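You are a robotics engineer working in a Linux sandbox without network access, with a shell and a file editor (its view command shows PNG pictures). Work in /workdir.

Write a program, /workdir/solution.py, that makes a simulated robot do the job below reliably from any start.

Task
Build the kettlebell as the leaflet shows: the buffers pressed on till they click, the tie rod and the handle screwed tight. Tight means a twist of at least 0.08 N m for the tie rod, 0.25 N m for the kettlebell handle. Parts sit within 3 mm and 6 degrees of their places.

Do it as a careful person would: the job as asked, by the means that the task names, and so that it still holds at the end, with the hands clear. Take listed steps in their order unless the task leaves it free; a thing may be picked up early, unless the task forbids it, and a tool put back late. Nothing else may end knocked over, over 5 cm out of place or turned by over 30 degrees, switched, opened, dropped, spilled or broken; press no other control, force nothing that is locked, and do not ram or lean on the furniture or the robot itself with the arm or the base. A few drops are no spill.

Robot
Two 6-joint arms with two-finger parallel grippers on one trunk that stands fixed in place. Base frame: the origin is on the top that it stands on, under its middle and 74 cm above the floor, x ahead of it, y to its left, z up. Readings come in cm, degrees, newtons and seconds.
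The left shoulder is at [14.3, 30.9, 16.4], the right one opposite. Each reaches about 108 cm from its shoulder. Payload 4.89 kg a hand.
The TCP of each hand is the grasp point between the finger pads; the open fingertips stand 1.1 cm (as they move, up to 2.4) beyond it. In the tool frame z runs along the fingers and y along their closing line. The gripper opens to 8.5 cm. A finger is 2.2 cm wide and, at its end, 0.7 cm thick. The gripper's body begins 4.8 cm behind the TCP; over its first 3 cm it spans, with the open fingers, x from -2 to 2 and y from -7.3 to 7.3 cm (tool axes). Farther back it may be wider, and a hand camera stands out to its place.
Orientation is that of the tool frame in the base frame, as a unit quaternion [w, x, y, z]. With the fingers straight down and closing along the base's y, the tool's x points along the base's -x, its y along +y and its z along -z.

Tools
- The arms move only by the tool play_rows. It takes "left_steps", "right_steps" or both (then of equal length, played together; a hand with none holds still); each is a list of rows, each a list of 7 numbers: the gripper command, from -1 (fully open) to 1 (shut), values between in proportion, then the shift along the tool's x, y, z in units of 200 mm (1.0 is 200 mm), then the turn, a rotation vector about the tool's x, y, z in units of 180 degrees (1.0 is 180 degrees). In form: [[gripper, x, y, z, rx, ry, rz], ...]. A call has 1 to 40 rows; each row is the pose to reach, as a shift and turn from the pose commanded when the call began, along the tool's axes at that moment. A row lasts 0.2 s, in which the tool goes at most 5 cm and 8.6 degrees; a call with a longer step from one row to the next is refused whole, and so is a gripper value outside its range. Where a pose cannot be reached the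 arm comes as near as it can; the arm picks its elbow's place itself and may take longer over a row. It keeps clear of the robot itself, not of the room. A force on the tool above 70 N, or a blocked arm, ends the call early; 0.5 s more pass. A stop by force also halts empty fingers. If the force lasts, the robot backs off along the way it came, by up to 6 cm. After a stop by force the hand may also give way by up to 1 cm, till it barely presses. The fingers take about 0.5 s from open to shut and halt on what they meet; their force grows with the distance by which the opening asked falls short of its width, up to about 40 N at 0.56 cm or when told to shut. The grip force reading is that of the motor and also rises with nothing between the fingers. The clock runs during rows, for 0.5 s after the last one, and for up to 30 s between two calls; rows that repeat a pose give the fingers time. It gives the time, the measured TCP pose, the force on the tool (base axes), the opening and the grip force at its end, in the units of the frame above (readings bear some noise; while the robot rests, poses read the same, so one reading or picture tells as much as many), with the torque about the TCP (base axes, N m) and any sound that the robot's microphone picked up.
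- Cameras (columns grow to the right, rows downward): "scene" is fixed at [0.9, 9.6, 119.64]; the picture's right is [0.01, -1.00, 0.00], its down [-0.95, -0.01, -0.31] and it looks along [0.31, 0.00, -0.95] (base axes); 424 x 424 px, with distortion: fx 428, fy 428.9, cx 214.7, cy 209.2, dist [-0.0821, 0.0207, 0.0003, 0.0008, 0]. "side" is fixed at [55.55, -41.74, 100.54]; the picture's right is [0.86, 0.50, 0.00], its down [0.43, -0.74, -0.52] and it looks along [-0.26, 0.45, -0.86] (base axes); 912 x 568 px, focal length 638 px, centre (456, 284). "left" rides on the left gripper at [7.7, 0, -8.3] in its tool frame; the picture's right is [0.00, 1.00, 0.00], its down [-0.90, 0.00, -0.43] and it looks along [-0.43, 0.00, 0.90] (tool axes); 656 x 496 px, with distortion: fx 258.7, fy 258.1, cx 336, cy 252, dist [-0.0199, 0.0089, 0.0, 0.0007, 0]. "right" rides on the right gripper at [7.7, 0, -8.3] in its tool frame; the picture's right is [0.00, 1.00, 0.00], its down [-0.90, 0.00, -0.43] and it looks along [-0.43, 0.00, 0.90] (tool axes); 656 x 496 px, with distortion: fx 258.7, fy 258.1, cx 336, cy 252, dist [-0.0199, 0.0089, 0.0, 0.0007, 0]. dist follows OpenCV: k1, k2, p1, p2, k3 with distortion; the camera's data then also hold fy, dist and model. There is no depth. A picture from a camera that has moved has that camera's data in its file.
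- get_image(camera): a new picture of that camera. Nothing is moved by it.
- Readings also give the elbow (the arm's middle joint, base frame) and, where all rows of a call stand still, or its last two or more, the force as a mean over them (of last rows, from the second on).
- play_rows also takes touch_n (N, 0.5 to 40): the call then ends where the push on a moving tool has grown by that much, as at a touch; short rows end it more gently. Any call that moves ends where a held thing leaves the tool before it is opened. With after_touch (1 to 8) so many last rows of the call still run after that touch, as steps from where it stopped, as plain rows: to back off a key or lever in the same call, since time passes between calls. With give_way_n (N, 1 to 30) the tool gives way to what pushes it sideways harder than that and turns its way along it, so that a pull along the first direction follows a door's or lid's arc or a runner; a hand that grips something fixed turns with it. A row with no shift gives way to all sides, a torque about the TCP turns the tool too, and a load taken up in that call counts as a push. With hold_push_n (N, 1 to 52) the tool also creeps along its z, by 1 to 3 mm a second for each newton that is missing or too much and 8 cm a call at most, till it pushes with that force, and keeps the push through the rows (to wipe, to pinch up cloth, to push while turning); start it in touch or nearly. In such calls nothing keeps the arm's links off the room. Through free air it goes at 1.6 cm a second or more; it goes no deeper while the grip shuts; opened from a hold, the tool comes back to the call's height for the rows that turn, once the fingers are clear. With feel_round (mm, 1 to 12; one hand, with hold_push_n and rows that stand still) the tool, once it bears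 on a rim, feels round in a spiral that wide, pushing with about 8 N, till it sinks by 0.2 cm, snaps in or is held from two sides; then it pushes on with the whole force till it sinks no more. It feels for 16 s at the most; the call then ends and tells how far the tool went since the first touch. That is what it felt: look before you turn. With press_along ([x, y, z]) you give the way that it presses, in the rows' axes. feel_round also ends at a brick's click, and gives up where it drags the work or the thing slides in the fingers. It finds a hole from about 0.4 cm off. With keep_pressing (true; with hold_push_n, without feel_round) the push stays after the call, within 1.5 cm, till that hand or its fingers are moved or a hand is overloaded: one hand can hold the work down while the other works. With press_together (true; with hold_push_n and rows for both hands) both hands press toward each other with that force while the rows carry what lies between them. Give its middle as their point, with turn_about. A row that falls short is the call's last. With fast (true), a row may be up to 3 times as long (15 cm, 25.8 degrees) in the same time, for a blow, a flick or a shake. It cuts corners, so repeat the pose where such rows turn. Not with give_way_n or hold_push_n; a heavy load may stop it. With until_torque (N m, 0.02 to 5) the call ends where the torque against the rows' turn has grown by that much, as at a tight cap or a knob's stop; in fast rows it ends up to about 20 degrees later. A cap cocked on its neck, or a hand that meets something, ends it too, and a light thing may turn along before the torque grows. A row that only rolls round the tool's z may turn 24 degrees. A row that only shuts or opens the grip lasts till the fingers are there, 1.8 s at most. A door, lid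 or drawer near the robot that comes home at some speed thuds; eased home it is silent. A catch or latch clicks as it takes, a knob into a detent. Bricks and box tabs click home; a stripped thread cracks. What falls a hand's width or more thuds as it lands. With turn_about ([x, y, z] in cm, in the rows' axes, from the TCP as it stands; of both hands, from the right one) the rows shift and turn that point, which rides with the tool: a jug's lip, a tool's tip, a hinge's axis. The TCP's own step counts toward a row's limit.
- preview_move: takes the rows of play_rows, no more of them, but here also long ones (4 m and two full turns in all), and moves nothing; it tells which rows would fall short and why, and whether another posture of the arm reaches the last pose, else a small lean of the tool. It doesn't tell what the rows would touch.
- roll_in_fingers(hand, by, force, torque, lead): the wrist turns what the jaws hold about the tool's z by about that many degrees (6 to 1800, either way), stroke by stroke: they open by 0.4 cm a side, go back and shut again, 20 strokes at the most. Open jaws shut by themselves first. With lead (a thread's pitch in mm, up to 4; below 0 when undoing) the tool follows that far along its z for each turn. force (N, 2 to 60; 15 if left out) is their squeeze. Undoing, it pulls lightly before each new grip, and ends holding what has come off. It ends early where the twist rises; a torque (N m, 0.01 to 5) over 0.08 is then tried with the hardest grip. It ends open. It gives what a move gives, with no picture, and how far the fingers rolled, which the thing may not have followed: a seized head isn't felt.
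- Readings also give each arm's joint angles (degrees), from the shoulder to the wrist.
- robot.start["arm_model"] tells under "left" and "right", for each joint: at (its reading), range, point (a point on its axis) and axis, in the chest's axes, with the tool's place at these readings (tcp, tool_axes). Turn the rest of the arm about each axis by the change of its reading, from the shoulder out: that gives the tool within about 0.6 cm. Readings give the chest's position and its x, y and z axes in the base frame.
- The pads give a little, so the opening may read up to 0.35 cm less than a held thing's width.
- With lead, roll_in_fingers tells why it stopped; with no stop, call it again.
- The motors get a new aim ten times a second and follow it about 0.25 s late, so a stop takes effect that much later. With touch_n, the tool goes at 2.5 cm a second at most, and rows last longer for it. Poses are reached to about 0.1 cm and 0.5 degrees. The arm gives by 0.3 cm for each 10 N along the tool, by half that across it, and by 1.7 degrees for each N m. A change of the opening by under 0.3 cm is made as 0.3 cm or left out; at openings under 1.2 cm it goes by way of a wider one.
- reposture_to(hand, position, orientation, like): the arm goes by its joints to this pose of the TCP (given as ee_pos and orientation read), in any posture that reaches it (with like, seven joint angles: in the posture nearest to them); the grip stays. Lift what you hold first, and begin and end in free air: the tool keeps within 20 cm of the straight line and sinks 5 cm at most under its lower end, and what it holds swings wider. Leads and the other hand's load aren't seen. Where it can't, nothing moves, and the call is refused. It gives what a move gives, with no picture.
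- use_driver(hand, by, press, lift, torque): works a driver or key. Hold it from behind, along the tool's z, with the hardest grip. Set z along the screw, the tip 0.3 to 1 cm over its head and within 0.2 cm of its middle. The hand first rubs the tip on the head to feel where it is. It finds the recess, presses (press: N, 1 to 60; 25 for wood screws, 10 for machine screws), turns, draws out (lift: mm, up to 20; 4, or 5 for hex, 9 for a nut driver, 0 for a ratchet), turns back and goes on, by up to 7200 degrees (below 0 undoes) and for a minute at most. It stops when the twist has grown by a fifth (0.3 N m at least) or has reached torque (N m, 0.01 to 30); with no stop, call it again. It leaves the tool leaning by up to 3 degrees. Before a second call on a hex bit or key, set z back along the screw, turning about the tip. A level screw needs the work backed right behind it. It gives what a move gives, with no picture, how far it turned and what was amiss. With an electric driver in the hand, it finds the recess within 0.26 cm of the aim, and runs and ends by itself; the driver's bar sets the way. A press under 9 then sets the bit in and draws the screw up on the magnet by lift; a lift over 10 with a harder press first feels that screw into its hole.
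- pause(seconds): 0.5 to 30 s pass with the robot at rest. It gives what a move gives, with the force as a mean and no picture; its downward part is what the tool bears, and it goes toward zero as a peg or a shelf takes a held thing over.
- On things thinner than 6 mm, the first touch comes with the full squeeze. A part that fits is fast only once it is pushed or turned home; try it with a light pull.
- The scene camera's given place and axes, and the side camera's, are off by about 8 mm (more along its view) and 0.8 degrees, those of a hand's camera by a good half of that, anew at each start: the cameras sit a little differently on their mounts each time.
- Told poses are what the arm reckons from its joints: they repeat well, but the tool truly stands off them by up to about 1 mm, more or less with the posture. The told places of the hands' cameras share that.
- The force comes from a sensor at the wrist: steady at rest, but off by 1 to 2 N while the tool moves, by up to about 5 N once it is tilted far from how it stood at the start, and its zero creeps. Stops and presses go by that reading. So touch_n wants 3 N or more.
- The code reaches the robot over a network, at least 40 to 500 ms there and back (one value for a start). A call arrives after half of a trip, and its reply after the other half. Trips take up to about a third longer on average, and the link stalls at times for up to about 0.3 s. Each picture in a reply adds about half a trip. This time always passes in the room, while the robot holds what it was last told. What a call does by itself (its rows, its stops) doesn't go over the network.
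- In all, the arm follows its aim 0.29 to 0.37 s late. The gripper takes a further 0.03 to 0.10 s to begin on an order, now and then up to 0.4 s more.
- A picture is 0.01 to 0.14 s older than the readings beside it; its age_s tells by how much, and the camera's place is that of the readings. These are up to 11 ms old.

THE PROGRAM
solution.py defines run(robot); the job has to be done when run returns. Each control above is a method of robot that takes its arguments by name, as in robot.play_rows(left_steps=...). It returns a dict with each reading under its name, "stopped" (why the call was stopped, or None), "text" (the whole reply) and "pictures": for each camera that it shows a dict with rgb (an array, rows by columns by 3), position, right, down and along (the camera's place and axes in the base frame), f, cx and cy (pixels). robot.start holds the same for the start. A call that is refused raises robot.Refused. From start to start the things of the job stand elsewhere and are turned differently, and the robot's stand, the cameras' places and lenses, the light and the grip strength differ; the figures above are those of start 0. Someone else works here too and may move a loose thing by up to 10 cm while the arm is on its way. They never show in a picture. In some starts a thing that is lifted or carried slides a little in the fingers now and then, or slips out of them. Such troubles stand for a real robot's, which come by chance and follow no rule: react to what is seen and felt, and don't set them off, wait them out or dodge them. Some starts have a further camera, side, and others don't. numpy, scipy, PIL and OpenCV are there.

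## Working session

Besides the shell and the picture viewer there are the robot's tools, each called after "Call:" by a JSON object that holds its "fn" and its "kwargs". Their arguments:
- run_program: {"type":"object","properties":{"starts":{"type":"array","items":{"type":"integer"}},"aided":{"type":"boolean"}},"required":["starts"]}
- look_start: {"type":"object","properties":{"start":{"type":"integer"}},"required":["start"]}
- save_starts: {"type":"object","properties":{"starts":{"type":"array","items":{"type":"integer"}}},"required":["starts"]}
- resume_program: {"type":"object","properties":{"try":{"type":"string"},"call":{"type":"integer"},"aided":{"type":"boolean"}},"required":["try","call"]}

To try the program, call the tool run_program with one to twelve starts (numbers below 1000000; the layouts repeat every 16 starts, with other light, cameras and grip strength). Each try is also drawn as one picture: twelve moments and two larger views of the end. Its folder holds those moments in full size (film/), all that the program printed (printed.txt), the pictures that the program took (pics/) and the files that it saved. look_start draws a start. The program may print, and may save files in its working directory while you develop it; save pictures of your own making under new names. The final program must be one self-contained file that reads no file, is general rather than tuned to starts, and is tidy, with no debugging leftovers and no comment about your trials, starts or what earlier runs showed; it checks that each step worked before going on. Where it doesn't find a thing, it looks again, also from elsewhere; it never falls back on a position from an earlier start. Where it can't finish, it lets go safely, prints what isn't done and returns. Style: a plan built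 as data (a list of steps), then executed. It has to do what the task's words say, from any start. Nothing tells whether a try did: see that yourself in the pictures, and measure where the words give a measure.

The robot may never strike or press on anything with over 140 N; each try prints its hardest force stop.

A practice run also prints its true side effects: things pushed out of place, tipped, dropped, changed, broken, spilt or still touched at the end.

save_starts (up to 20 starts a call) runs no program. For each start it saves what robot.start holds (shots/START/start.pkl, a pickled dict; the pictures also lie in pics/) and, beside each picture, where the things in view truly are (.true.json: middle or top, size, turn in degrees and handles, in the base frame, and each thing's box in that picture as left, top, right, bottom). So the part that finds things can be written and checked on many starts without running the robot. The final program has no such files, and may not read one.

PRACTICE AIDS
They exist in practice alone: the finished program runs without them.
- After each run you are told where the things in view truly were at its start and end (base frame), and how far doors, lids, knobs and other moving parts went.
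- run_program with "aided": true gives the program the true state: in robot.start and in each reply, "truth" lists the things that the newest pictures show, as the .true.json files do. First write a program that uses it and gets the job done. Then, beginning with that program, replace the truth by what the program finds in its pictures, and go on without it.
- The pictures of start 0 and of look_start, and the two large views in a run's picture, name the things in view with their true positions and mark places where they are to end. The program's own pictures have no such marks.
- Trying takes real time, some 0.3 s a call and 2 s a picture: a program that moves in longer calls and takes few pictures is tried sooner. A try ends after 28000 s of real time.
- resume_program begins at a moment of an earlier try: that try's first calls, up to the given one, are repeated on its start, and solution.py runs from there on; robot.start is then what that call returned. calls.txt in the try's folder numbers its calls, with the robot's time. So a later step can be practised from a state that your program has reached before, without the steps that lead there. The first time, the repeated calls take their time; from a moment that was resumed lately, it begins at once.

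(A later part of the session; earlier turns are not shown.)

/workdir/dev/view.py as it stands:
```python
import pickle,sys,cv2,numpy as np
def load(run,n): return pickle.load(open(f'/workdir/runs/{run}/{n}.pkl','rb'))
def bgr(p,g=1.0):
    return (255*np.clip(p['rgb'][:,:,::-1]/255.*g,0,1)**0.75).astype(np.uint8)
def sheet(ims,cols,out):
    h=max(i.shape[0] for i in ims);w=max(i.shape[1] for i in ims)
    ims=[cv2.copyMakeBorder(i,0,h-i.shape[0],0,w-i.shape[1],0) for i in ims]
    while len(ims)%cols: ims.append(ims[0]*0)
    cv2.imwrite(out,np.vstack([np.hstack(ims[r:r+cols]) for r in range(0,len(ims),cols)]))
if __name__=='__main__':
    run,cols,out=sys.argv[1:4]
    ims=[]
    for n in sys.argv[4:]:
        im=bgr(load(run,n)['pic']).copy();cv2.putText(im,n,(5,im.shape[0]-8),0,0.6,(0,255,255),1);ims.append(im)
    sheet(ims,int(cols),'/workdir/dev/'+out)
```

```bash
cd /workdir; sed -n 60,150p runs/028_start46/log.txt | grep -v "^#.* [LR] [0-9]*r" | cut -c1-220; python3 dev/view.py 028_start46 3 dev/a.png v1 v2 v3 v4 v5 v6
```

```text
#54 LOOK v22 right
#56 LOOK v23 right
#58 LOOK v24 right
#60 LOOK v25 right
#62 LOOK v26 right
#65 LOOK v27 right
#68 LOOK v28 right
search base [37.4 -3.1]0.31 [ 21. -49.]0.24 [ 7.7 38.6]0.28
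> gauge right
  #69 t132 R 8r  [35.42  0.39 21.02] y120.1 l0.2 w8.52 F[0.1 0.2 0.2] T[-0.02  0.03  0.01]  
  #70 LOOK v29 right
  #71 t134 R 9r  [40.44  2.15 30.01] y60.0 l0.1 w8.52 F[ 0.3  0.2 -0.4] T[-0.02  0.04 -0.01]  
  #72 LOOK v30 right
  #73 t137 R 9r  [40.42 -3.05 20.99] y-0.1 l0.4 w8.52 F[ 0.4  0.3 -0.2] T[-0.03  0.05  0.  ]  
  #74 LOOK v31 right
  #75 t139 R 9r  [ 41.9  -10.84  24.04] y-59.7 l0.2 w8.52 F[ 0.3  0.1 -0.3] T[-0.01  0.06  0.  ]  
  #76 LOOK v32 right
  #77 t141 R 7r  [36.73 -7.05 21.02] y-99.9 l0.2 w8.52 F[ 0.3  0.1 -0.6] T[0.   0.02 0.01]  
  #78 LOOK v33 right
  #79 t144 R 10r  [33.92 -1.01 28.05] y-30.0 l0.1 w8.52 F[ 0.5  0.1 -0.5] T[ 0.    0.06 -0.02]  
  #80 LOOK v34 right
  adjust x[-0.15 -0.12  0.    0.    0.    0.22 -0.47 -0.16  0.87  0.24  0.12 -0.33] sup 0.96 n[1241 1202]
  =  <[37.26 -3.18  0.  ] yaw 56.7 lean 0.0> (0.6s)
NoWay left <[36. 40. 36.] yaw 180.0 lean 180.0> there is no free way
#83 LOOK v35 left
#86 LOOK v36 left
#89 LOOK v37 left
#91 LOOK v38 left
> gauge left
  #92 t169 R 4r  [ 43.58 -28.62  40.09] y-69.6 l0.1 w8.52 F[ 0.4  0.2 -0.3] T[-0.03  0.09  0.01]  
  #93 t173 L 18r  [40.32 15.27 31.3 ] y4.6 l0.2 w8.52 F[ 0.4  0.1 -0.2] T[-0.03  0.05  0.01]  
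  #94 t177 L 18r  [35.31 -6.59 20.97] y-120.2 l0.2 w8.52 F[1.1 0.  0.2] T[-0.02  0.17  0.01]  
  #95 LOOK v39 left
  #96 t179 R 4r  [ 45.79 -38.81  40.07] y-84.6 l0.3 w8.52 F[ 0.1  0.1 -0.3] T[-0.03  0.01  0.  ]  
  #97 t182 L 9r  [40.33 -8.35 29.97] y-59.9 l0.1 w8.52 F[ 0.   0.2 -0.8] T[-0.05 -0.01  0.  ]  
  #98 LOOK v40 left
  #99 t184 L 9r  [40.25 -3.16 21.07] y-0.1 l0.3 w8.52 F[ 0.6 -0.1 -0.4] T[0.02 0.08 0.  ]  
  #100 LOOK v41 left
  #101 t187 L 9r  [41.74  4.59 23.94] y59.8 l0.1 w8.52 F[ 0.6  0.5 -0.6] T[-0.08  0.07  0.  ]  
  #102 LOOK v42 left
  #103 t189 L 7r  [36.61  0.67 21.01] y100.1 l0.1 w8.52 F[ 0.5  0.  -0.7] T[0.   0.06 0.  ]  
  #104 LOOK v43 left
  #105 t192 L 10r  [33.75 -5.15 27.99] y29.7 l0.0 w8.52 F[ 0.5  0.  -0.8] T[0.01 0.05 0.01]  
  #106 LOOK v44 left
  adjust x[-0.   -0.01  0.    0.    0.    0.15  0.39  0.51 -0.41 -0.06 -0.08 -0.46] sup 0.98 n[1244 1221]
  =  <[37.26 -3.19  0.  ] yaw 56.8 lean 0.0> (0.7s)
search base [37.3 -3.2]0.71
> scan [v22, v23, v24, v25, v26, v27]
  search shell [ 41.5 -30. ]0.87
  search carrier [34.  16.7]0.85 [35.3 20.6]0.30 [36.8 13.6]0.29 [32.8 12.6]0.28 [30.  15.8]0.29
  search handle [ 16.5 -51.3]0.63 [ 6.3 45.2]0.32 [28.6 -3.4]0.25 [  4.  -44.5]0.28
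  search tie rod [ 30.5 -18.5]0.68
  search buffer [ 36.6 -15. ]0.90 [ 27.9 -38.6]0.87 [ 13.3 -11.1]0.85 [ 34.6 -42.2]0.82 [17.7  8.8]0.96 [15.2  2.8]0.91
  adjust x[0. 0. 0. 0. 0. 0.] sup 0.00 n[0 0]
  adjust x[-0. -0.  0.  0.  0.  0.] sup 0.00 n[150   0]
  adjust x[0. 0. 0. 0. 0. 0.] sup 0.00 n[0 0]
  adjust x[-0.   -0.01  0.    0.    0.    0.  ] sup 0.00 n[138   0]
  adjust x[0. 0. 0. 0. 0. 0.] sup 0.00 n[0 0]
  adjust x[-0.01 -0.01  0.    0.    0.    0.  ] sup 0.02 n[121   2]
  adjust x[0. 0. 0. 0. 0. 0.] sup 0.00 n[0 0]
  adjust x[-0.01 -0.    0.    0.    0.    0.  ] sup 0.05 n[99  5]
  adjust x[0. 0. 0. 0. 0. 0.] sup 0.00 n[0 0]
  adjust x[-0.   -0.01  0.    0.    0.    0.  ] sup 0.03 n[111   4]
  adjust x[0. 0. 0. 0. 0. 0.] sup 0.00 n[0 0]
  adjust x[-0.01 -0.    0.    0.    0.    0.  ] sup 0.06 n[118   8]
  search weight [26.5 31.5]0.66 [48.1 22.6]0.69 [34.9 33.5]0.68 [36.7 42.9]0.70 [ 22.5 -18.3]0.57 [9.1 9.8]0.65 [ 20.8 -46.3]0.23 [-0.3  3.4]0.33 [-1.5 -3.2]0.37 [ 18.  -48.7]0.22 [-1.1 36.1]0.31 [ 54.6 -14.6]0.22 [-1.1 
  =  missing [] (6.1s)
> scan [v22, v23, v24, v25, v26, v27]
  =  missing [] (0.0s)
===== insert_carrier () call 106
> bring carrier [0.  0.  2.4] range(0, 360, 60) None
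  #107 t202 L 7r  [34.05 16.7  16.6 ] y27.0 l0.2 w8.52 F[ 0.4 -0.1 -0.1] T[0.02 0.05 0.  ]  
  > take left carrier<[34.02 16.69  0.  ] yaw 12.1 lean 0.0> rank 0 False
    #109 t204 L 2r  [34.05 16.69 16.6 ] y27.0 l0.2 w5.04 F[ 0.5 -0.4  0. ] T[ 0.05  0.05 -0.01]  
    > refind left carrier<[34.02 16.69  0.  ] yaw 12.1 lean 0.0> rank 0
```

```bash
cd /workdir; sed -n 965,1003p runs/028_start46/log.txt | cut -c1-260; echo ------; sed -n 1050,1084p runs/028_start32/log.txt | cut -c1-260
```

```text
      #468 LOOK v104 right
      settle [-0.04  0.01  0.  ] 0.61
    #469 t902 R 2r  [ 41.5  -30.02  10.87] y-0.2 l0.1 w4.41 F[-1.6  0.2 -0.2] T[-0.2  -0.12 -0.09]  
    #470 t903 R 6r  [ 41.53 -30.05  21.88] y-0.2 l0.1 w4.41 F[-0.5 -0.4 -5.3] T[ 0.06 -0.08  0.  ]  
  #471 t906 R 8r  [46.3  -3.59 30.54] y-2.7 l0.2 w4.41 F[-0.9 -0.3 -5.3] T[ 0.04 -0.12  0.01]  
  #473 LOOK v105 right
  > refind_base v105
    adjust x[ 0.04 -0.05  0.    0.    0.    0.32] sup 0.81 n[163 138]
    =  <[37.33 -3.2   0.  ] yaw -2.4 lean 0.0> (0.0s)
  > measure_grip right [v105]
    adjust x[ 0.03 -0.01 -0.08 -0.08  0.09  0.  ] sup 0.72 n[116  89]
    adjust x[ 0.03 -0.01 -0.08 -0.08  0.08  0.  ] sup 0.74 n[116  92]
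    adjust x[ 0.03 -0.02 -0.88 -0.08  0.06  0.  ] sup 0.73 n[116  90]
    adjust x[ 0.04 -0.01 -0.48 -0.05  0.03  0.  ] sup 0.69 n[116  85]
    adjust x[ 0.16 -0.01 -0.08  0.16 -0.11  0.  ] sup 0.25 n[118  32]
    adjust x[ 0.23 -0.01 -0.26 -0.47 -0.48  0.  ] sup 0.31 n[117  39]
    =  shell<[ 0.08 -0.   10.79] yaw 179.8 lean 179.8> (0.1s)
  #474 t907 R 3r  [37.38 -3.23 30.51] y-2.4 l0.1 w4.41 F[-0.3 -0.4 -5. ] T[ 0.08 -0.05  0.01]  
  = [right, <[37.33 -3.2   5.9 ] yaw -2.2 lean 0.0>]  (0.3s)
> lower right <[37.33 -3.2   5.9 ] yaw -2.2 lean 0.0> 10 0.35
  #475 t912 R 6r {'touch_n': 8} [37.41 -3.2  20.91] y-2.4 l0.1 w4.41 F[-1.   0.1 -4.8] T[-0.01 -0.15  0.02]  
  #476 LOOK v106 right
  > measure_grip right [v106]
    adjust x[-0.01  0.   -0.   -0.01 -0.06  0.  ] sup 0.80 n[117 100]
    adjust x[-0.01  0.   -0.   -0.01 -0.06  0.  ] sup 0.80 n[117 100]
    adjust x[-0.01  0.   -0.8  -0.01 -0.06  0.  ] sup 0.80 n[117 100]
    adjust x[-0.01  0.   -0.4  -0.01 -0.05  0.  ] sup 0.80 n[117 100]
    adjust x[ 0.17  0.04 -0.13 -0.38 -0.94  0.  ] sup 0.29 n[118  36]
    adjust x[ 0.11 -0.    0.01  0.09 -0.33  0.  ] sup 0.31 n[120  40]
    =  shell<[ 0.06  0.   10.79] yaw 179.8 lean 179.8> (0.1s)
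  #477 t913 R 2r  [37.41 -3.2  20.92] y-2.4 l0.1 w4.41 F[-1.3  0.  -5.1] T[-0.01 -0.2   0.03]  
  #478 t916 R 14r {'touch_n': 10} [37.37 -3.28 17.13] y-2.4 l0.3 w4.41 F[-4.7 -0.8  4. ] T[-0.29 -0.11  0.03] stopped in row 13 (right hand): the force on the tool passed its limit 
  #479 t931 R 2r {'hold_push_n': 14, 'feel_round': 4} [37.41 -3.42 16.9 ] y-6.3 l2.2 w4.41 F[-1.1  0.4 -3.1] T[ 0.01 -0.18  0.02] stopped in row 2 (right hand): it sank and bears again, or is held fro 
     TEXT right joints allow a turn about the tool's z of: [130.0, -210.0] | the right tool went since the first touch: [0.04, -0.17, -0.21] | head pan, tilt: [-11.1, 68.8] | stops so far: 1, the hardest at 83 N | stopped in row 2 (right hand): it sank and bea
  =  height 0.22 (0.2s)
> let_go right [0.  0.  5.9]
  #480 t932 R 2r  [37.41 -3.42 16.9 ] y-6.3 l2.2 w6.03 F[-1.  -0.3 -0.6] T[ 0.03 -0.15 -0.01]  
#481 t934 R 4r  [37.32 -3.75 23.91] y-6.3 l2.2 w6.03 F[-1.  -0.2 -0.8] T[ 0.02 -0.13 -0.01]  
===== start_handle () call 481
------
  #498 LOOK v96 right
  > refind_base v96
    adjust x[ 0.02  0.04  0.    0.    0.   -0.03] sup 0.88 n[172 159]
    =  <[28.9   9.82  0.  ] yaw 11.1 lean 0.0> (0.0s)
  > measure_grip right [v96]
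    adjust x[ 0.09 -0.09 -0.09 -0.06  0.13  0.  ] sup 0.76 n[110  90]
    adjust x[ 0.09 -0.08 -0.09 -0.05  0.11  0.  ] sup 0.74 n[108  86]
    adjust x[ 0.67 -0.05 -0.87  0.21 -3.64  0.  ] sup 0.70 n[120  90]
    adjust x[ 0.1   0.03 -0.08 -0.19 -0.13  0.  ] sup 0.34 n[109  40]
    adjust x[ 0.04  0.   -0.16 -0.26  0.78  0.  ] sup 0.37 n[109  43]
    adjust x[ 0.07  0.04 -0.13  0.23  0.88  0.  ] sup 0.35 n[111  42]
    =  shell<[ 0.04 -0.08 10.83] yaw 179.8 lean 179.9> (0.1s)
  #499 t1114 R 3r  [28.96  9.85 30.52] y-19.0 l0.1 w4.4 F[ 0.1 -0.1 -4.7] T[ 0.    0.04 -0.03]  
  = [right, <[28.9   9.82  5.9 ] yaw -18.7 lean 0.0>]  (0.4s)
> lower right <[28.9   9.82  5.9 ] yaw -18.7 lean 0.0> 10 0.35
  #500 t1118 R 6r {'touch_n': 8} [29.02  9.93 20.96] y-19.0 l0.1 w4.4 F[-0.3 -1.  -4.5] T[ 0.12  0.   -0.03]  
  #501 LOOK v97 right
  > measure_grip right [v97]
    adjust x[-0.04 -0.04  0.01 -0.31  0.19  0.  ] sup 0.77 n[109  90]
    adjust x[-0.05 -0.04  0.01 -0.31  0.2   0.  ] sup 0.77 n[109  90]
    adjust x[-0.05 -0.04 -0.79 -0.31  0.2   0.  ] sup 0.77 n[109  90]
    adjust x[ 0.   -0.02 -0.39 -0.15 -0.15  0.  ] sup 0.75 n[109  88]
    adjust x[ 0.05  0.01 -0.1   0.33 -0.03  0.  ] sup 0.33 n[108  38]
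    adjust x[ 0.08  0.05 -0.12 -0.34 -0.4   0.  ] sup 0.38 n[112  45]
    =  shell<[ 0.03 -0.07 10.84] yaw 179.8 lean 179.6> (0.1s)
  #502 t1120 R 2r  [29.02  9.93 20.96] y-19.0 l0.1 w4.4 F[-0.1 -1.  -4.2] T[ 0.12  0.03 -0.02]  
  #503 t1124 R 14r {'touch_n': 10} [28.93  9.9  16.8 ] y-19.0 l0.4 w4.4 F[-0.8 -1.5 -2.7] T[ 0.15 -0.02  0.01] stopped in row 14 (right hand): the force on the tool changed by as mu 
  =  height 0.06 (0.1s)
> let_go right [0.  0.  5.9]
  #504 t1124 R 2r  [28.89  9.82 16.78] y-19.0 l0.8 w6.04 F[-0.2 -0.3  0.4] T[ 0.03  0.02 -0.03] stopped in row 1 (right hand): the force on the tool passed its limit  
#505 t1126 R 4r  [28.9   9.82 23.8 ] y-19.1 l0.5 w6.04 F[ 0.2 -0.9 -0.1] T[ 0.11  0.07 -0.04]  
===== start_handle () call 505
#506 t1129 R 11r  [24.79 -4.2  59.9 ] y-26.6 l0.1 w6.0 F[-0.2 -0.7 -0.6] T[ 0.07  0.02 -0.04]  
#507 t1133 L 17r  [ 15.14 -20.38  14.23] y147.1 l6.5 w2.48 F[ 1.1 -0.9  0.5] T[0.12 0.19 0.03]  
> take left handle<[ 16.65 -17.98   2.4 ] yaw -32.9 lean 96.4> rank 165 False
```

```bash
cd /workdir; awk '/===== insert_rod/,/===== close_shell/' runs/028_start47/log.txt | grep -v "^ *adjust" | cut -c1-230
```

```text
===== insert_rod () call 415
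> bring tie rod [0.  0.  2.1] range(0, 360, 30) f
  #416 t752 L 5r  [30.46 -3.48 24.35] y29.8 l0.5 w0.0 F[ 0.5  0.7 -1.6] T[-0.08  0.09  0.01]  
  > take left tie rod<[30.46 -3.47  0.  ] yaw 0.0 lean 0.0> rank 0 False
    #418 t754 L 2r  [30.45 -3.47 24.35] y29.9 l0.5 w3.99 F[ 0.6  0.4 -1.5] T[-0.05  0.1   0.01]  
    > refind left tie rod<[30.46 -3.47  0.  ] yaw 0.0 lean 0.0> rank 0
      #419 LOOK v83 left
      settle [ 0.03 -0.18  0.  ] 0.65
      =  tie rod<[30.49 -3.64  0.  ] yaw 0.0 lean 0.0> (0.0s)
    #420 t755 L 2r  [30.48 -3.66 24.45] y29.9 l0.2 w3.99 F[ 0.5  0.4 -1.5] T[-0.04  0.09  0.02]  
    #421 t760 L 7r {'touch_n': 5} [30.5  -3.62 13.43] y29.8 l0.2 w3.99 F[ 0.2  0.1 -1.2] T[-0.01  0.03  0.03]  
    > inspect left tie rod<[30.49 -3.64  0.  ] yaw 0.0 lean 0.0> rank 0
      #422 LOOK v84 left
      settle [ 0.07 -0.02  0.  ] 0.63
    #423 t762 L 2r  [30.5  -3.62 13.45] y29.9 l0.2 w1.48 F[-0.2 -0.1 -0.8] T[0.04 0.   0.03]  
    #424 t764 L 6r  [30.47 -3.6  24.36] y29.9 l0.2 w1.48 F[ 0.4  0.  -3.9] T[0.02 0.06 0.  ]  
  #425 t766 L 7r  [42.35 14.48 26.58] y29.4 l0.2 w1.48 F[-0.1  0.  -3.2] T[ 0.01 -0.01  0.01]  
  #427 LOOK v85 left
  > refind_base v85
    =  <[35.39 10.67  0.  ] yaw 29.5 lean 0.0> (0.0s)
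  > measure_grip left [v85]
    =  tie rod<[-0.07 -0.02 13.45] yaw -150.1 lean 179.5> (0.1s)
  #428 t768 L 3r  [35.36 10.83 26.52] y29.4 l0.6 w1.48 F[ 0.6  0.5 -3.1] T[-0.04  0.1   0.01]  
  = [left, <[35.42 10.7   2.1 ] yaw -0.4 lean 0.0>]  (0.4s)
> lower left <[35.42 10.7   2.1 ] yaw -0.4 lean 0.0> 5 0.50
  #429 t770 L 4r {'touch_n': 8} [35.33 10.85 22.17] y29.4 l0.6 w1.48 F[ 0.1  0.1 -2.8] T[-0.01  0.03  0.02]  
  #430 LOOK v86 left
  > measure_grip left [v86]
    =  tie rod<[ 0.1   0.03 13.41] yaw -150.1 lean 179.3> (0.1s)
  #431 t772 L 2r  [35.35 10.82 22.11] y29.4 l0.6 w1.48 F[ 0.2  0.2 -2.9] T[-0.02  0.03  0.02]  
  #432 t774 L 20r {'touch_n': 5} [35.39 10.84 20.03] y29.4 l0.6 w1.48 F[ 0.   0.1 -2.8] T[-0.01  0.    0.04] stopped in row 8 (left hand): the force on the tool changed by as much 
  #433 t787 L 2r {'hold_push_n': 9, 'feel_round': 4} [35.4  11.19 17.06] y29.4 l2.5 w1.48 F[ 0.3  0.6 -2.8] T[-0.06  0.04  0.01] stopped in row 2 (left hand): it sank and bears again, or is held from 
     TEXT left joints allow a turn about the tool's z of: [230.0, -110.0] | the left tool went since the first touch: [-0.03, 0.38, -2.94] | stopped in row 2 (left hand): it sank and bears again, or is held from two sides; the com
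  #434 t788 L 4r  [35.39 10.87 22.14] y29.4 l0.9 w1.48 F[-0.1  0.3 -3.8] T[-0.03  0.    0.01]  
  #435 LOOK v87 left
  > measure_grip left [v87]
    =  tie rod<[ 1.1   0.02 13.21] yaw -150.0 lean 175.8> (0.1s)
  #436 t790 L 2r  [35.46 10.87 21.95] y29.3 l3.9 w1.48 F[-0.1  0.6 -3.4] T[-0.07  0.    0.02]  
  #437 t791 L 20r {'touch_n': 5} [35.51 10.84 21.09] y29.3 l3.9 w1.48 F[-0.1  0.5 -2.6] T[-0.06 -0.01  0.02] stopped in row 5 (left hand): the force on the tool changed by as much 
  #438 t809 L 2r {'hold_push_n': 9, 'feel_round': 4} [35.45 10.89 20.96] y29.4 l4.3 w1.44 F[ 0.3 -0.1  5.6] T[-0.09 -0.05  0.02]  
     TEXT left joints allow a turn about the tool's z of: [230.0, -110.0] | the left tool went since the first touch: [-0.06, 0.04, -0.13]
  #439 t810 L 2r  [35.43 10.85 21.58] y29.8 l4.4 w1.44 F[ 0.2  0.3 -3.3] T[-0.03  0.02  0.01]  
  #440 LOOK v88 left
  > measure_grip left [v88]
    =  tie rod<[ 1.04 -0.07 13.08] yaw -150.0 lean 175.8> (0.1s)
  #441 t811 L 2r  [35.43 10.87 21.78] y29.8 l3.9 w1.44 F[-0.1  0.2 -3.3] T[-0.02 -0.01  0.01]  
  #442 t813 L 20r {'touch_n': 5} [35.45 10.88 20.96] y29.8 l3.9 w1.44 F[ 0.   0.2 -2.7] T[-0.01  0.    0.03] stopped in row 5 (left hand): the force on the tool changed by as much 
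  #443 t822 L 2r {'hold_push_n': 9, 'feel_round': 4} [35.66 10.55 19.71] y29.8 l4.0 w1.44 F[-0.1  0.6 -2.8] T[-0.07 -0.01  0.02] stopped in row 2 (left hand): it sank and bears again, or is held from 
     TEXT left joints allow a turn about the tool's z of: [230.0, -110.0] | the left tool went since the first touch: [0.22, -0.31, -1.23] | stopped in row 2 (left hand): it sank and bears again, or is held from two sides; the com
  #444 t823 L 3r  [35.41 10.86 21.83] y29.8 l4.1 w1.44 F[ 0.2  0.6 -3.2] T[-0.06  0.02  0.01]  
  ! Setback the tie rod does not go into its seat
> recover the tie rod does not go into its seat
  #445 t825 L 5r  [34.94 10.62 29.83] y29.8 l4.1 w1.44 F[ 0.   0.1 -3.3] T[ 0.   -0.01  0.  ]  
> bring tie rod [0.  0.  2.1] range(0, 360, 30) f
  #446 t826 L 4r  [42.4  14.68 26.28] y29.3 l4.5 w1.44 F[-0.2  0.3 -3.1] T[-0.03 -0.03  0.03]  
  #448 LOOK v89 left
  > refind_base v89
    =  <[35.37 10.65  0.  ] yaw 29.4 lean 0.0> (0.0s)
  > measure_grip left [v89]
    =  tie rod<[ 0.77 -0.06 13.02] yaw -150.0 lean 176.3> (0.1s)
  #449 t828 L 3r  [35.21 10.76 26.15] y29.5 l3.7 w1.44 F[ 0.4  0.3 -3.1] T[-0.02  0.06  0.02]  
  = [left, <[35.38 10.64  2.1 ] yaw -0.5 lean 0.0>]  (0.2s)
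> lower left <[35.38 10.64  2.1 ] yaw -0.5 lean 0.0> 5 0.50
  #450 t831 L 4r {'touch_n': 8} [35.27 10.74 21.78] y29.5 l3.7 w1.44 F[-0.1  0.2 -2.7] T[-0.02 -0.01  0.02]  
  #451 LOOK v90 left
  > measure_grip left [v90]
    =  tie rod<[ 0.96 -0.02 13.05] yaw -150.0 lean 175.4> (0.1s)
  #452 t832 L 2r  [35.23 10.72 21.79] y29.4 l4.8 w1.44 F[ 0.3  0.2 -2.6] T[-0.01  0.04  0.02]  
  #453 t834 L 20r {'touch_n': 5} [35.24 10.71 19.7 ] y29.4 l4.8 w1.44 F[-0.3  0.6 -2.9] T[-0.07 -0.04  0.01] stopped in row 8 (left hand): the force on the tool changed by as much 
  #454 t845 L 2r {'hold_push_n': 9, 'feel_round': 4} [35.24 10.58 14.97] y29.3 l5.2 w1.44 F[ 0.7 -0.3 -3.1] T[-0.1   0.    0.02] stopped in row 2 (left hand): it sank and bears again, or is held from 
     TEXT left joints allow a turn about the tool's z of: [230.0, -110.0] | the left tool went since the first touch: [-0.05, -0.11, -4.73] | stopped in row 2 (left hand): it sank and bears again, or is held from two sides; the co
  =  height -0.21 (0.1s)
> let_go left [0.  0.  2.1]
  #455 t846 L 2r  [35.23 10.58 14.96] y29.3 l5.2 w2.47 F[ 0.2  0.2 -0.7] T[-0.02  0.02  0.03]  
#456 t848 L 4r  [34.71 10.21 21.98] y29.3 l5.2 w2.47 F[ 0.2  0.5 -1.3] T[-0.05  0.01  0.  ]  
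===== screw_rod () call 456
#457 t850 L 9r  [35.35 10.6  22.48] y-30.6 l0.3 w2.47 F[-0.4  0.1 -1. ] T[ 0.   -0.06  0.01]  
#459 t852 L 2r  [35.35 10.6  22.53] y-30.5 l0.3 w3.99 F[-0.2  0.2 -0.9] T[-0.03 -0.02  0.01]  
#460 t855 L 5r {'touch_n': 5} [35.37 10.64 15.57] y-30.5 l0.3 w3.99 F[ 0.2  0.4 -0.7] T[-0.04  0.03  0.02]  
#461 t917 L 0r {'hand': 'left', 'by': 1080, 'force': 15, 'torque': 0.14, 'lead': 1.5} [35.41 10.64 15.  ] y179.2 l0.5 w2.28 F[-0.2  0.2 -0.9] T[-0.03 -0.02  0.02]  
   TEXT fingers rolled: 1050.0 | strokes: 7
#462 t977 L 0r {'hand': 'left', 'by': 1080, 'force': 15, 'torque': 0.14, 'lead': 1.5} [35.35 10.68 14.52] y179.5 l0.6 w2.28 F[ 0.7  0.7 -0.9] T[-0.08  0.1   0.01]  
   TEXT fingers rolled: 900.0 | strokes: 6
#463 t1010 L 0r {'hand': 'left', 'by': 1080, 'force': 15, 'torque': 0.14, 'lead': 1.5} [35.33 10.69 14.46] y-32.7 l0.8 w2.28 F[ 0.7  0.5 -1.2] T[-0.06  0.11  0.02] the twist at the wrist rose to the torque asked for 
   TEXT fingers rolled: 200.0 | strokes: 4 | stopped: the twist at the wrist rose to the torque asked for
#464 t1011 L 2r  [35.33 10.69 14.46] y-32.7 l0.8 w3.99 F[ 0.7  0.5 -1.3] T[-0.06  0.1   0.01]  
#465 t1012 L 4r  [35.31 10.68 21.43] y-32.7 l0.8 w3.99 F[ 0.5  0.2 -1.7] T[-0.02  0.07  0.  ]  
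===== close_shell () call 465
```

```bash
cd /workdir; grep -l "passed its limit" runs/*/log.txt; grep -h "passed its limit" runs/*/log.txt | cut -c1-200; echo; for d in runs/02[4-8]*; do echo -n "$(basename $d): "; awk '/===== close_shell/,/===== start_handle/' $d/log.txt | awk '/> lower/,/> let_go/' | grep "touch_n': 10\|feel_round':\|height" | sed -E "s/#[0-9]+ t[0-9]+ //; s/stopped in row ([0-9]+).*tool (changed|passed).*/row\1 \2/; s/\{'touch_n': 10\}//; s/\{'hold.*\}/FEEL/; s/stopped.*//; s/T\[[^]]*\]//" | tr '\n' ' ' | tr -s ' '| cut -c1-230; echo; done
```

```text
runs/022_start2/log.txt
runs/028_start32/log.txt
runs/028_start46/log.txt
    #640 t1403 L 5r  [38.18  9.44 13.16] y118.9 l2.5 w2.24 F[-1.5 -9.5  7.6] T[-0.16 -0.11 -0.05] stopped in row 3 (left hand): the force on the tool passed its limit a 
    ! Setback stopped in row 3 (left hand): the force on the tool passed its limit at 110 N (the readings are from after the stop); the commanded pose is now the measured one
  ! Setback stopped in row 3 (left hand): the force on the tool passed its limit at 110 N (the readings are from after the stop); the commanded pose is now the measured one
    #643 t1407 L 5r  [37.95  9.86 13.2 ] y120.0 l1.6 w2.37 F[-0.4 -2.7  1.5] T[ 0.25 -0.01  0.02] stopped in row 3 (left hand): the force on the tool passed its limit a 
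    ! Setback stopped in row 3 (left hand): the force on the tool passed its limit at 125 N (the readings are from after the stop); the commanded pose is now the measured one
  ! Setback stopped in row 3 (left hand): the force on the tool passed its limit at 125 N (the readings are from after the stop); the commanded pose is now the measured one
    #646 t1412 L 5r  [38.14 10.05 13.15] y120.0 l1.5 w2.37 F[0.7 0.4 5.6] T[0.09 0.07 0.02] stopped in row 3 (left hand): the force on the tool passed its limit a 
    ! Setback stopped in row 3 (left hand): the force on the tool passed its limit at 100 N (the readings are from after the stop); the commanded pose is now the measured one
  ! Setback stopped in row 3 (left hand): the force on the tool passed its limit at 100 N (the readings are from after the stop); the commanded pose is now the measured one
    #649 t1416 L 5r  [38.01  9.94 13.15] y119.9 l1.6 w2.37 F[-0.2 -1.1  3.8] T[0.08 0.02 0.02] stopped in row 3 (left hand): the force on the tool passed its limit a 
    ! Setback stopped in row 3 (left hand): the force on the tool passed its limit at 84 N (the readings are from after the stop); the commanded pose is now the measured one
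  ! Setback stopped in row 3 (left hand): the force on the tool passed its limit at 84 N (the readings are from after the stop); the commanded pose is now the measured one
    #652 t1420 L 5r  [37.91 10.09 13.16] y120.0 l1.1 w2.37 F[ 0.5 -0.8  1.2] T[0.13 0.11 0.02] stopped in row 2 (left hand): the force on the tool passed its limit a 
    ! Setback stopped in row 2 (left hand): the force on the tool passed its limit at 70 N (the readings are from after the stop); the commanded pose is now the measured one
  ! Setback stopped in row 2 (left hand): the force on the tool passed its limit at 70 N (the readings are from after the stop); the commanded pose is now the measured one
    #655 t1424 L 5r  [38.09  9.93 13.15] y119.9 l1.8 w2.37 F[ 0.8 -1.8  1.7] T[0.22 0.09 0.03] stopped in row 3 (left hand): the force on the tool passed its limit a 
    ! Setback stopped in row 3 (left hand): the force on the tool passed its limit at 108 N (the readings are from after the stop); the commanded pose is now the measured one
  ! Setback stopped in row 3 (left hand): the force on the tool passed its limit at 108 N (the readings are from after the stop); the commanded pose is now the measured one
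    #658 t1428 L 5r  [37.87 10.08 13.16] y120.0 l0.7 w2.37 F[-1.2 -1.6  2.2] T[0.13 0.02 0.02] stopped in row 2 (left hand): the force on the tool passed its limit a 
    ! Setback stopped in row 2 (left hand): the force on the tool passed its limit at 72 N (the readings are from after the stop); the commanded pose is now the measured one
  ! Setback stopped in row 2 (left hand): the force on the tool passed its limit at 72 N (the readings are from after the stop); the commanded pose is now the measured one
    #661 t1432 L 5r  [38.07  9.97 13.17] y120.0 l1.4 w2.37 F[-0.1 -0.7  4.7] T[0.09 0.06 0.01] stopped in row 3 (left hand): the force on the tool passed its limit a 
    ! Setback stopped in row 3 (left hand): the force on the tool passed its limit at 100 N (the readings are from after the stop); the commanded pose is now the measured one
  ! Setback stopped in row 3 (left hand): the force on the tool passed its limit at 100 N (the readings are from after the stop); the commanded pose is now the measured one
    #664 t1437 L 5r  [38.03  9.89 13.18] y120.0 l1.5 w2.37 F[ 0.6 -1.8  4.1] T[0.16 0.05 0.01] stopped in row 3 (left hand): the force on the tool passed its limit a 
    ! Setback stopped in row 3 (left hand): the force on the tool passed its limit at 95 N (the readings are from after the stop); the commanded pose is now the measured one
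  ! Setback stopped in row 3 (left hand): the force on the tool passed its limit at 95 N (the readings are from after the stop); the commanded pose is now the measured one
    #667 t1441 L 5r  [38.05  9.98 13.14] y120.0 l1.6 w2.37 F[ 0.8 -0.5  4.6] T[0.16 0.02 0.02] stopped in row 3 (left hand): the force on the tool passed its limit a 
    ! Setback stopped in row 3 (left hand): the force on the tool passed its limit at 99 N (the readings are from after the stop); the commanded pose is now the measured one
  ! Setback stopped in row 3 (left hand): the force on the tool passed its limit at 99 N (the readings are from after the stop); the commanded pose is now the measured one
  #504 t1124 R 2r  [28.89  9.82 16.78] y-19.0 l0.8 w6.04 F[-0.2 -0.3  0.4] T[ 0.03  0.02 -0.03] stopped in row 1 (right hand): the force on the tool passed its limit  
  #478 t916 R 14r {'touch_n': 10} [37.37 -3.28 17.13] y-2.4 l0.3 w4.41 F[-4.7 -0.8  4. ] T[-0.29 -0.11  0.03] stopped in row 13 (right hand): the force on the tool passed its limit 

024_start2:  R 14r [34.59 -6.94 17.62] y-2.5 l0.2 w4.37 F[ 0.6 -0.6 -2. ] row12 changed R 2r FEEL [34.65 -6.98 17.15] y-2.4 l0.3 w4.37 F[ 0.4 0.9 -2.5] = height 0.07 (0.1s) 

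025_start23: 
025_start24:  R 14r [33.77 0.86 16.76] y22.7 l0.0 w4.26 F[-1.6 0.8 -3.4] row13 changed = height 0.08 (0.1s) 

025_start26:  R 14r [28.49 -3.27 16.81] y166.7 l0.1 w4.29 F[ 0.5 0.6 -1.1] row14 changed = height 0.06 (0.2s) 

025_start27:  R 14r [34.34 11.22 16.77] y175.2 l0.1 w4.15 F[ 0.2 0.8 -2.8] row14 changed = height 0.05 (0.1s) 

025_start28:  L 14r [40.96 -5.52 16.83] y0.5 l0.3 w4.4 F[-0.5 0. -2.7] row14 changed = height 0.06 (0.1s) 

025_start29:  R 14r [30.97 3.54 16.77] y-91.1 l0.4 w4.36 F[-0.5 -0.2 -3.1] row14 changed = height 0.05 (0.1s) 

025_start30: 
025_start31:  R 14r [35.4 10.73 16.83] y119.3 l0.1 w4.4 F[ 0.4 0. -2.6] row14 changed = height 0.06 (0.1s) 

026_start17:  R 14r [37.99 3.92 17.57] y-14.6 l4.2 w4.44 F[ 5.9 18.5 0.8] row14 changed R 2r FEEL [38.12 3.96 17.01] y-14.3 l2.9 w4.2 F[ 2. 13.3 2.1] = height 0.34 (0.2s) 

026_start18:  R 14r [34.65 -6.85 16.74] y-2.8 l0.4 w4.4 F[ 0. 0.7 -3.1] row14 changed = height 0.07 (0.1s) 

026_start21:  R 14r [34.88 -2.51 16.82] y-1.7 l0.4 w4.4 F[ 1.5 -0.2 -2.4] row14 changed = height 0.09 (0.1s) 

026_start22:  R 14r [29.47 -7.05 16.9 ] y-0.6 l2.1 w4.4 F[-0.4 0.8 -5.7] row14 changed = height 0.17 (0.1s) 

026_start23:  R 14r [27.74 -5.68 16.88] y5.6 l0.2 w4.32 F[-0.2 -0.9 -0.7] row14 changed = height 0.07 (0.1s) 

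026_start24:  R 14r [33.91 0.82 16.9 ] y23.1 l0.6 w4.22 F[-0.5 -1.7 -2.2] row14 changed = height 0.16 (0.1s) 

026_start25:  L 14r [34.12 -0.55 16.75] y-76.8 l0.3 w4.42 F[-0.8 -0.3 -0.9] row14 changed = height 0.08 (0.1s) 

026_start30:  R 14r [37.22 -3.11 16.76] y-3.0 l0.4 w4.41 F[ 0.8 -1.3 -2. ] row14 changed = height 0.05 (0.1s) 

027_start32:  R 14r [28.99 9.79 16.8 ] y-18.6 l0.0 w4.4 F[ 0.3 -1.7 -2. ] row14 changed = height 0.08 (0.1s) 

027_start33:  R 14r [38.08 4.01 16.78] y-14.1 l0.3 w4.35 F[-0.4 -0.3 -1.7] row14 changed = height 0.06 (0.1s) 

027_start34:  R 14r [34.69 -6.86 17.33] y177.2 l0.4 w4.41 F[ 0.5 -1.8 -3.9] row12 changed R 2r FEEL [34.65 -7.07 16.72] y-178.7 l1.1 w4.41 F[ 4.3 13.9 2.7] = height -0.06 (0.2s) 

027_start35:  R 14r [36.92 -6.58 16.81] y-2.4 l0.4 w4.39 F[ 0.3 0. -1.8] row13 changed = height 0.08 (0.1s) 

027_start36:  R 14r [40.08 8.29 19.33] y-37.9 l0.4 w4.2 F[-1.1 -0.2 -3.9] row7 changed R 2r FEEL [40.03 8.27 16.7 ] y-37.8 l0.5 w4.2 F[-1. -0.6 -3.4] = height -0.02 (0.2s) 

027_start37:  L 14r [34.99 -2.46 16.75] y-1.6 l0.3 w4.39 F[-0.5 -1. -3.7] row14 changed = height 0.07 (0.1s) 

027_start38:  R 14r [29.46 -7.23 16.78] y-0.7 l0.1 w4.41 F[ 0.3 0.1 -2.7] row14 changed = height 0.06 (0.1s) 

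027_start39:  R 14r [27.5 -5.59 16.79] y155.6 l0.5 w4.22 F[ 0.4 -1.1 -1.5] row14 changed = height 0.08 (0.1s) 

028_start32:  R 14r [28.93 9.9 16.8 ] y-19.0 l0.4 w4.4 F[-0.8 -1.5 -2.7] row14 changed = height 0.06 (0.1s) 

028_start40:  R 14r [33.82 0.8 17.25] y23.0 l0.0 w4.2 F[ 1.5 -1. -3.2] row12 changed R 2r FEEL [33.83 0.68 16.69] y23.5 l0.2 w4.16 F[ 0.6 -0.1 -1.3] = height -0.01 (0.2s) 

028_start41:  L 14r [34.14 -0.6 19.28] y-17.4 l0.1 w4.41 F[ 0.7 -0.2 -5.1] row7 changed L 2r FEEL [34.1 -0.55 16.77] y-17.4 l0.1 w4.41 F[ 0.1 1. -1.5] = height 0.06 (0.1s) 

028_start42:  R 14r [28.67 -3.38 16.81] y17.0 l0.3 w4.4 F[ 0.1 -0.4 -1.6] row14 changed = height 0.08 (0.1s) 

028_start43:  R 14r [34.44 11.33 16.79] y-94.3 l0.3 w4.37 F[-0.3 -0.8 -2. ] row14 changed = height 0.05 (0.1s) 

028_start44:  L 14r [41.04 -5.64 16.8 ] y-89.8 l0.4 w4.29 F[ 0.1 0.7 -2.3] row14 changed = height 0.07 (0.1s) 

028_start45:  R 14r [31.13 3.49 16.91] y-90.8 l0.8 w4.37 F[ 0.9 0.8 -4.5] row14 changed = height 0.17 (0.1s) 

028_start46:  R 14r [37.37 -3.28 17.13] y-2.4 l0.3 w4.41 F[-4.7 -0.8 4. ] row13 passed R 2r FEEL [37.41 -3.42 16.9 ] y-6.3 l2.2 w4.41 F[-1.1 0.4 -3.1] = height 0.22 (0.2s) 

028_start47:  R 14r [35.33 10.82 16.79] y119.7 l0.4 w4.41 F[ 0.7 -1. -3.8] row14 changed = height 0.07 (0.1s) 
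```

```bash
cd /workdir; grep -n "search weight\|> scan\|missing\|> look_round\|> survey\|Setback" runs/028_start42/log.txt | cut -c1-420 | head -50; echo ----; grep -n -B22 -A3 "fingers missed the buffer" runs/028_start44/log.txt | head -40 | cut -c1-200; echo ---; grep -n -B8 -A8 "NoWay the arm fell short" runs/028_start41/log.txt | head -30 | cut -c1-200
```

```text
67:> scan [v1, v2, v3, v4, v5, v6]
85:  search weight [22.5 11.9]0.54 [15.8 24. ]0.66 [20.7 34.2]0.63 [28.2 29.9]0.58 [30.1 39.9]0.59 [41.8 25.8]0.46 [-1.6 -3.6]0.34 [ -2.7 -41.4]0.56 [-0.7  3.2]0.36 [ 27.8 -44.8]0.26 [ 49.3 -11.4]0.29 [ -1.4 -38.3]0.33 [ -4.7 -37.5]0.47 [ 21.1 -30.2]0.27 [ 4.8 -0.2]0.35
86:  =  missing [] (8.7s)
87:> scan [v1, v2, v3, v4, v5, v6]
88:  =  missing [] (0.0s)
411:  ! Setback the weight is out of reach
413:  > look_round [ -2.66 -41.35   3.44]
423:    > scan [v50, v51] [-16.66 -55.35] [ 11.34 -27.35]
424:      search weight [  0.5 -44.4]0.37 [-12.  -54.5]0.36 [  0.4 -39.4]0.31 [  8.3 -36.5]0.40 [  3.6 -36.5]0.30 [ -2.8 -45.3]0.33 [  2.4 -33.9]0.31 [  0.2 -34.3]0.26 [ -2.4 -36.5]0.31
425:      =  missing [weight] (1.9s)
426:    > scan [v50, v51] [-28.66 -67.35] [ 23.34 -15.35]
427:      search weight [  0.5 -44.4]0.37 [-12.  -54.5]0.36 [  0.4 -39.4]0.31 [-17.7 -67.5]0.41 [  8.3 -36.5]0.40 [  7.  -61.4]0.47 [ -6.9 -62.5]0.48 [ 10.3 -62. ]0.57 [-11.7 -61. ]0.44 [ -2.8 -45.3]0.33
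430:      =  missing [] (3.8s)
443:      ! Setback the weight has moved a little
444:    ! Setback the weight has moved a little
445:  ! Setback the weight has moved a little
460:    ! Setback the fingers met something at the weight
461:  ! Setback the fingers met something at the weight
463:  > look_round [ 14.48 -62.93   1.69]
476:    > scan [v54, v55, v56] [  0.48 -76.93] [ 28.48 -48.93]
477:      search weight [ 24.7 -48.9]0.29 [ 19.8 -65.4]0.37 [  1.8 -64.9]0.36 [ 25.1 -65.4]0.37 [  8.8 -64.8]0.34 [ -0.8 -47.2]0.33 [ 17.  -62.4]0.45 [  8.5 -51.5]0.33
478:      =  missing [weight] (3.8s)
479:    > scan [v54, v55, v56] [-11.52 -88.93] [ 40.48 -36.93]
480:      search weight [ 35.  -51.4]0.36 [ 38.5 -55.6]0.27 [ 11.  -45.1]0.43 [ 36.  -48.3]0.28 [ 25.1 -48.2]0.27 [ 32.1 -50.4]0.47 [ 39.6 -44.3]0.31 [ 38.2 -56.1]0.34
481:      =  missing [weight] (7.9s)
491:    > scan_aloft [v57, v58, v59] [ 18.63 -13.37] [38.63  6.63]
495:      =  missing [weight] (42.4s)
496:    > survey 
533:      > scan [v60, v61, v62, v63, v64, v65]
550:        search weight [41.8 25.8]0.54 [-1.  -3.5]0.31 [-0.6  3.2]0.36 [ 49.2 -11.5]0.27 [ 27.7 -44.6]0.25
551:        =  missing [] (5.3s)
552:      > scan [v60, v61, v62, v63, v64, v65]
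553:        =  missing [] (0.0s)
555:    > scan_aloft [v54, v55, v56] [  0.48 -76.93] [ 28.48 -48.93]
556:      =  missing [] (0.0s)
----
547-  #259 t495 R 4r  [44.5  -3.57 18.94] y119.7 l0.0 w0.0 F[-0.1 -0.5 -0.2] T[ 0.06 -0.02  0.  ]  
548-===== press_buffer (1,) call 259
549-> bring buffer [2.05 3.55 9.3 ] [60, 240] f
550-  #260 t497 R 6r  [30.97  8.   13.66] y149.7 l0.2 w0.0 F[0.4 0.  0.2] T[-0.01  0.04  0.01]  
551-  > take right buffer<[30.99  8.02  0.  ] yaw 0.0 lean 0.0> rank 0 False
552-    #262 t499 R 2r  [30.98  7.99 13.66] y150.2 l0.2 w4.53 F[ 0.4 -0.4  0.2] T[0.05 0.04 0.  ]  
553-    > refind right buffer<[30.99  8.02  0.  ] yaw 0.0 lean 0.0> rank 0
554-      #263 LOOK v61 right
555-      settle [ 0.01 -0.07  0.  ] 0.81
556-      adjust x[0. 0. 0. 0. 0. 0.] sup 0.00 n[0 0]
557-      adjust x[-0.    0.01  0.    0.    0.    0.  ] sup 0.04 n[16  1]
558-      =  buffer<[31.    7.95  0.  ] yaw 0.0 lean 0.0> (0.0s)
559-    #264 t501 R 2r  [30.98  7.99 13.66] y150.2 l0.2 w4.53 F[ 0.3 -0.4  0.6] T[0.05 0.03 0.  ]  
560-    #265 t506 R 7r {'touch_n': 5} [30.96  7.94  2.62] y150.2 l0.2 w4.53 F[ 0.3 -0.1  0.3] T[-0.01  0.04  0.01]  
561-    > inspect right buffer<[31.    7.95  0.  ] yaw 0.0 lean 0.0> rank 0
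562-      #266 LOOK v62 right
563-      settle [0.02 0.03 0.  ] 0.29
564-      adjust x[0. 0. 0. 0. 0. 0.] sup 0.00 n[0 0]
565-      adjust x[ 0.01 -0.02  0.    0.    0.    0.  ] sup 0.08 n[16  2]
566-    #267 t508 R 2r  [30.96  7.95  2.63] y150.2 l0.3 w0.0 F[0.  0.1 0.6] T[-0.04  0.01  0.01]  
567-    #268 t510 R 2r  [31.03  7.91  2.62] y150.2 l0.2 w4.47 F[0.  0.  0.6] T[-0.01  0.01  0.02]  
568-    #269 t512 R 6r  [30.98  7.94 13.69] y150.2 l0.2 w4.53 F[ 0.2 -0.4 -0.3] T[0.03 0.03 0.  ]  
569:    ! Setback the fingers missed the buffer
570:  ! Setback the fingers missed the buffer
571:> recover the fingers missed the buffer
572-  > look_round [31.    7.95  0.59]
573-    > looks_at [31.    7.95  0.59]
574-      #270 t514 L 6r  [41.14 18.78 59.96] y-30.9 l0.2 w3.99 F[ 0.2 -0.1 -0.3] T[0.01 0.02 0.02]  
---
854-    > refind left buffer<[ 14.13 -30.55   0.  ] yaw 0.0 lean 0.0> rank 15
855-      #399 LOOK v82 left
856-      settle [-0.08  0.14  0.  ] 0.81
857-      adjust x[0. 0. 0. 0. 0. 0.] sup 0.00 n[0 0]
858-      adjust x[0. 0. 0. 0. 0. 0.] sup 0.00 n[18  0]
859-      =  buffer<[ 14.05 -30.4    0.  ] yaw 0.0 lean 0.0> (0.0s)
860-    #400 t814 L 2r  [ 12.5  -27.66  13.86] y-59.7 l14.9 w4.52 F[0.3 0.4 0.5] T[-0.06  0.01 -0.01]  
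861-    #401 t818 L 7r {'touch_n': 5} [ 13.69 -29.74   5.03] y-59.7 l14.9 w4.52 F[0.  0.6 0.8] T[-0.07 -0.01  0.02]  
862:    ! NoWay the arm fell short
863:  ! NoWay the arm fell short
864-> recover the arm fell short
865-  #402 t820 L 5r  [ 12.63 -27.84  12.97] y-59.7 l14.9 w4.52 F[-0.2  0.6  0.2] T[-0.08 -0.05  0.02]  
866-  #403 t823 L 11r  [ 43.52 -14.74  37.63] y-30.5 l0.2 w4.52 F[ 0.3 -0.1 -0.5] T[ 0.03  0.02 -0.01]  
867-> bring buffer [ 2.05 -3.55  9.3 ] [300, 480] f
868-  #404 t827 L 11r  [ 12.5  -27.67  13.87] y-60.2 l15.0 w4.52 F[-0.1  0.4  0.3] T[-0.05 -0.05 -0.01]  
869-  #405 PREVIEW left hand would fall short: row 3 (row 3: the arm would meet the robot's body; short by 2.1 cm and 0.0 degrees; no clear posture reaches the last pose from here; it does with the to
870-  #406 t830 L 9r  [ 15.6  -27.67  13.86] y-120.1 l15.0 w4.52 F[-0.4  0.5  0.2] T[-0.09 -0.06  0.05]  
871-  > take left buffer<[ 14.05 -30.4    0.  ] yaw 0.0 lean 0.0> rank 15 False
```

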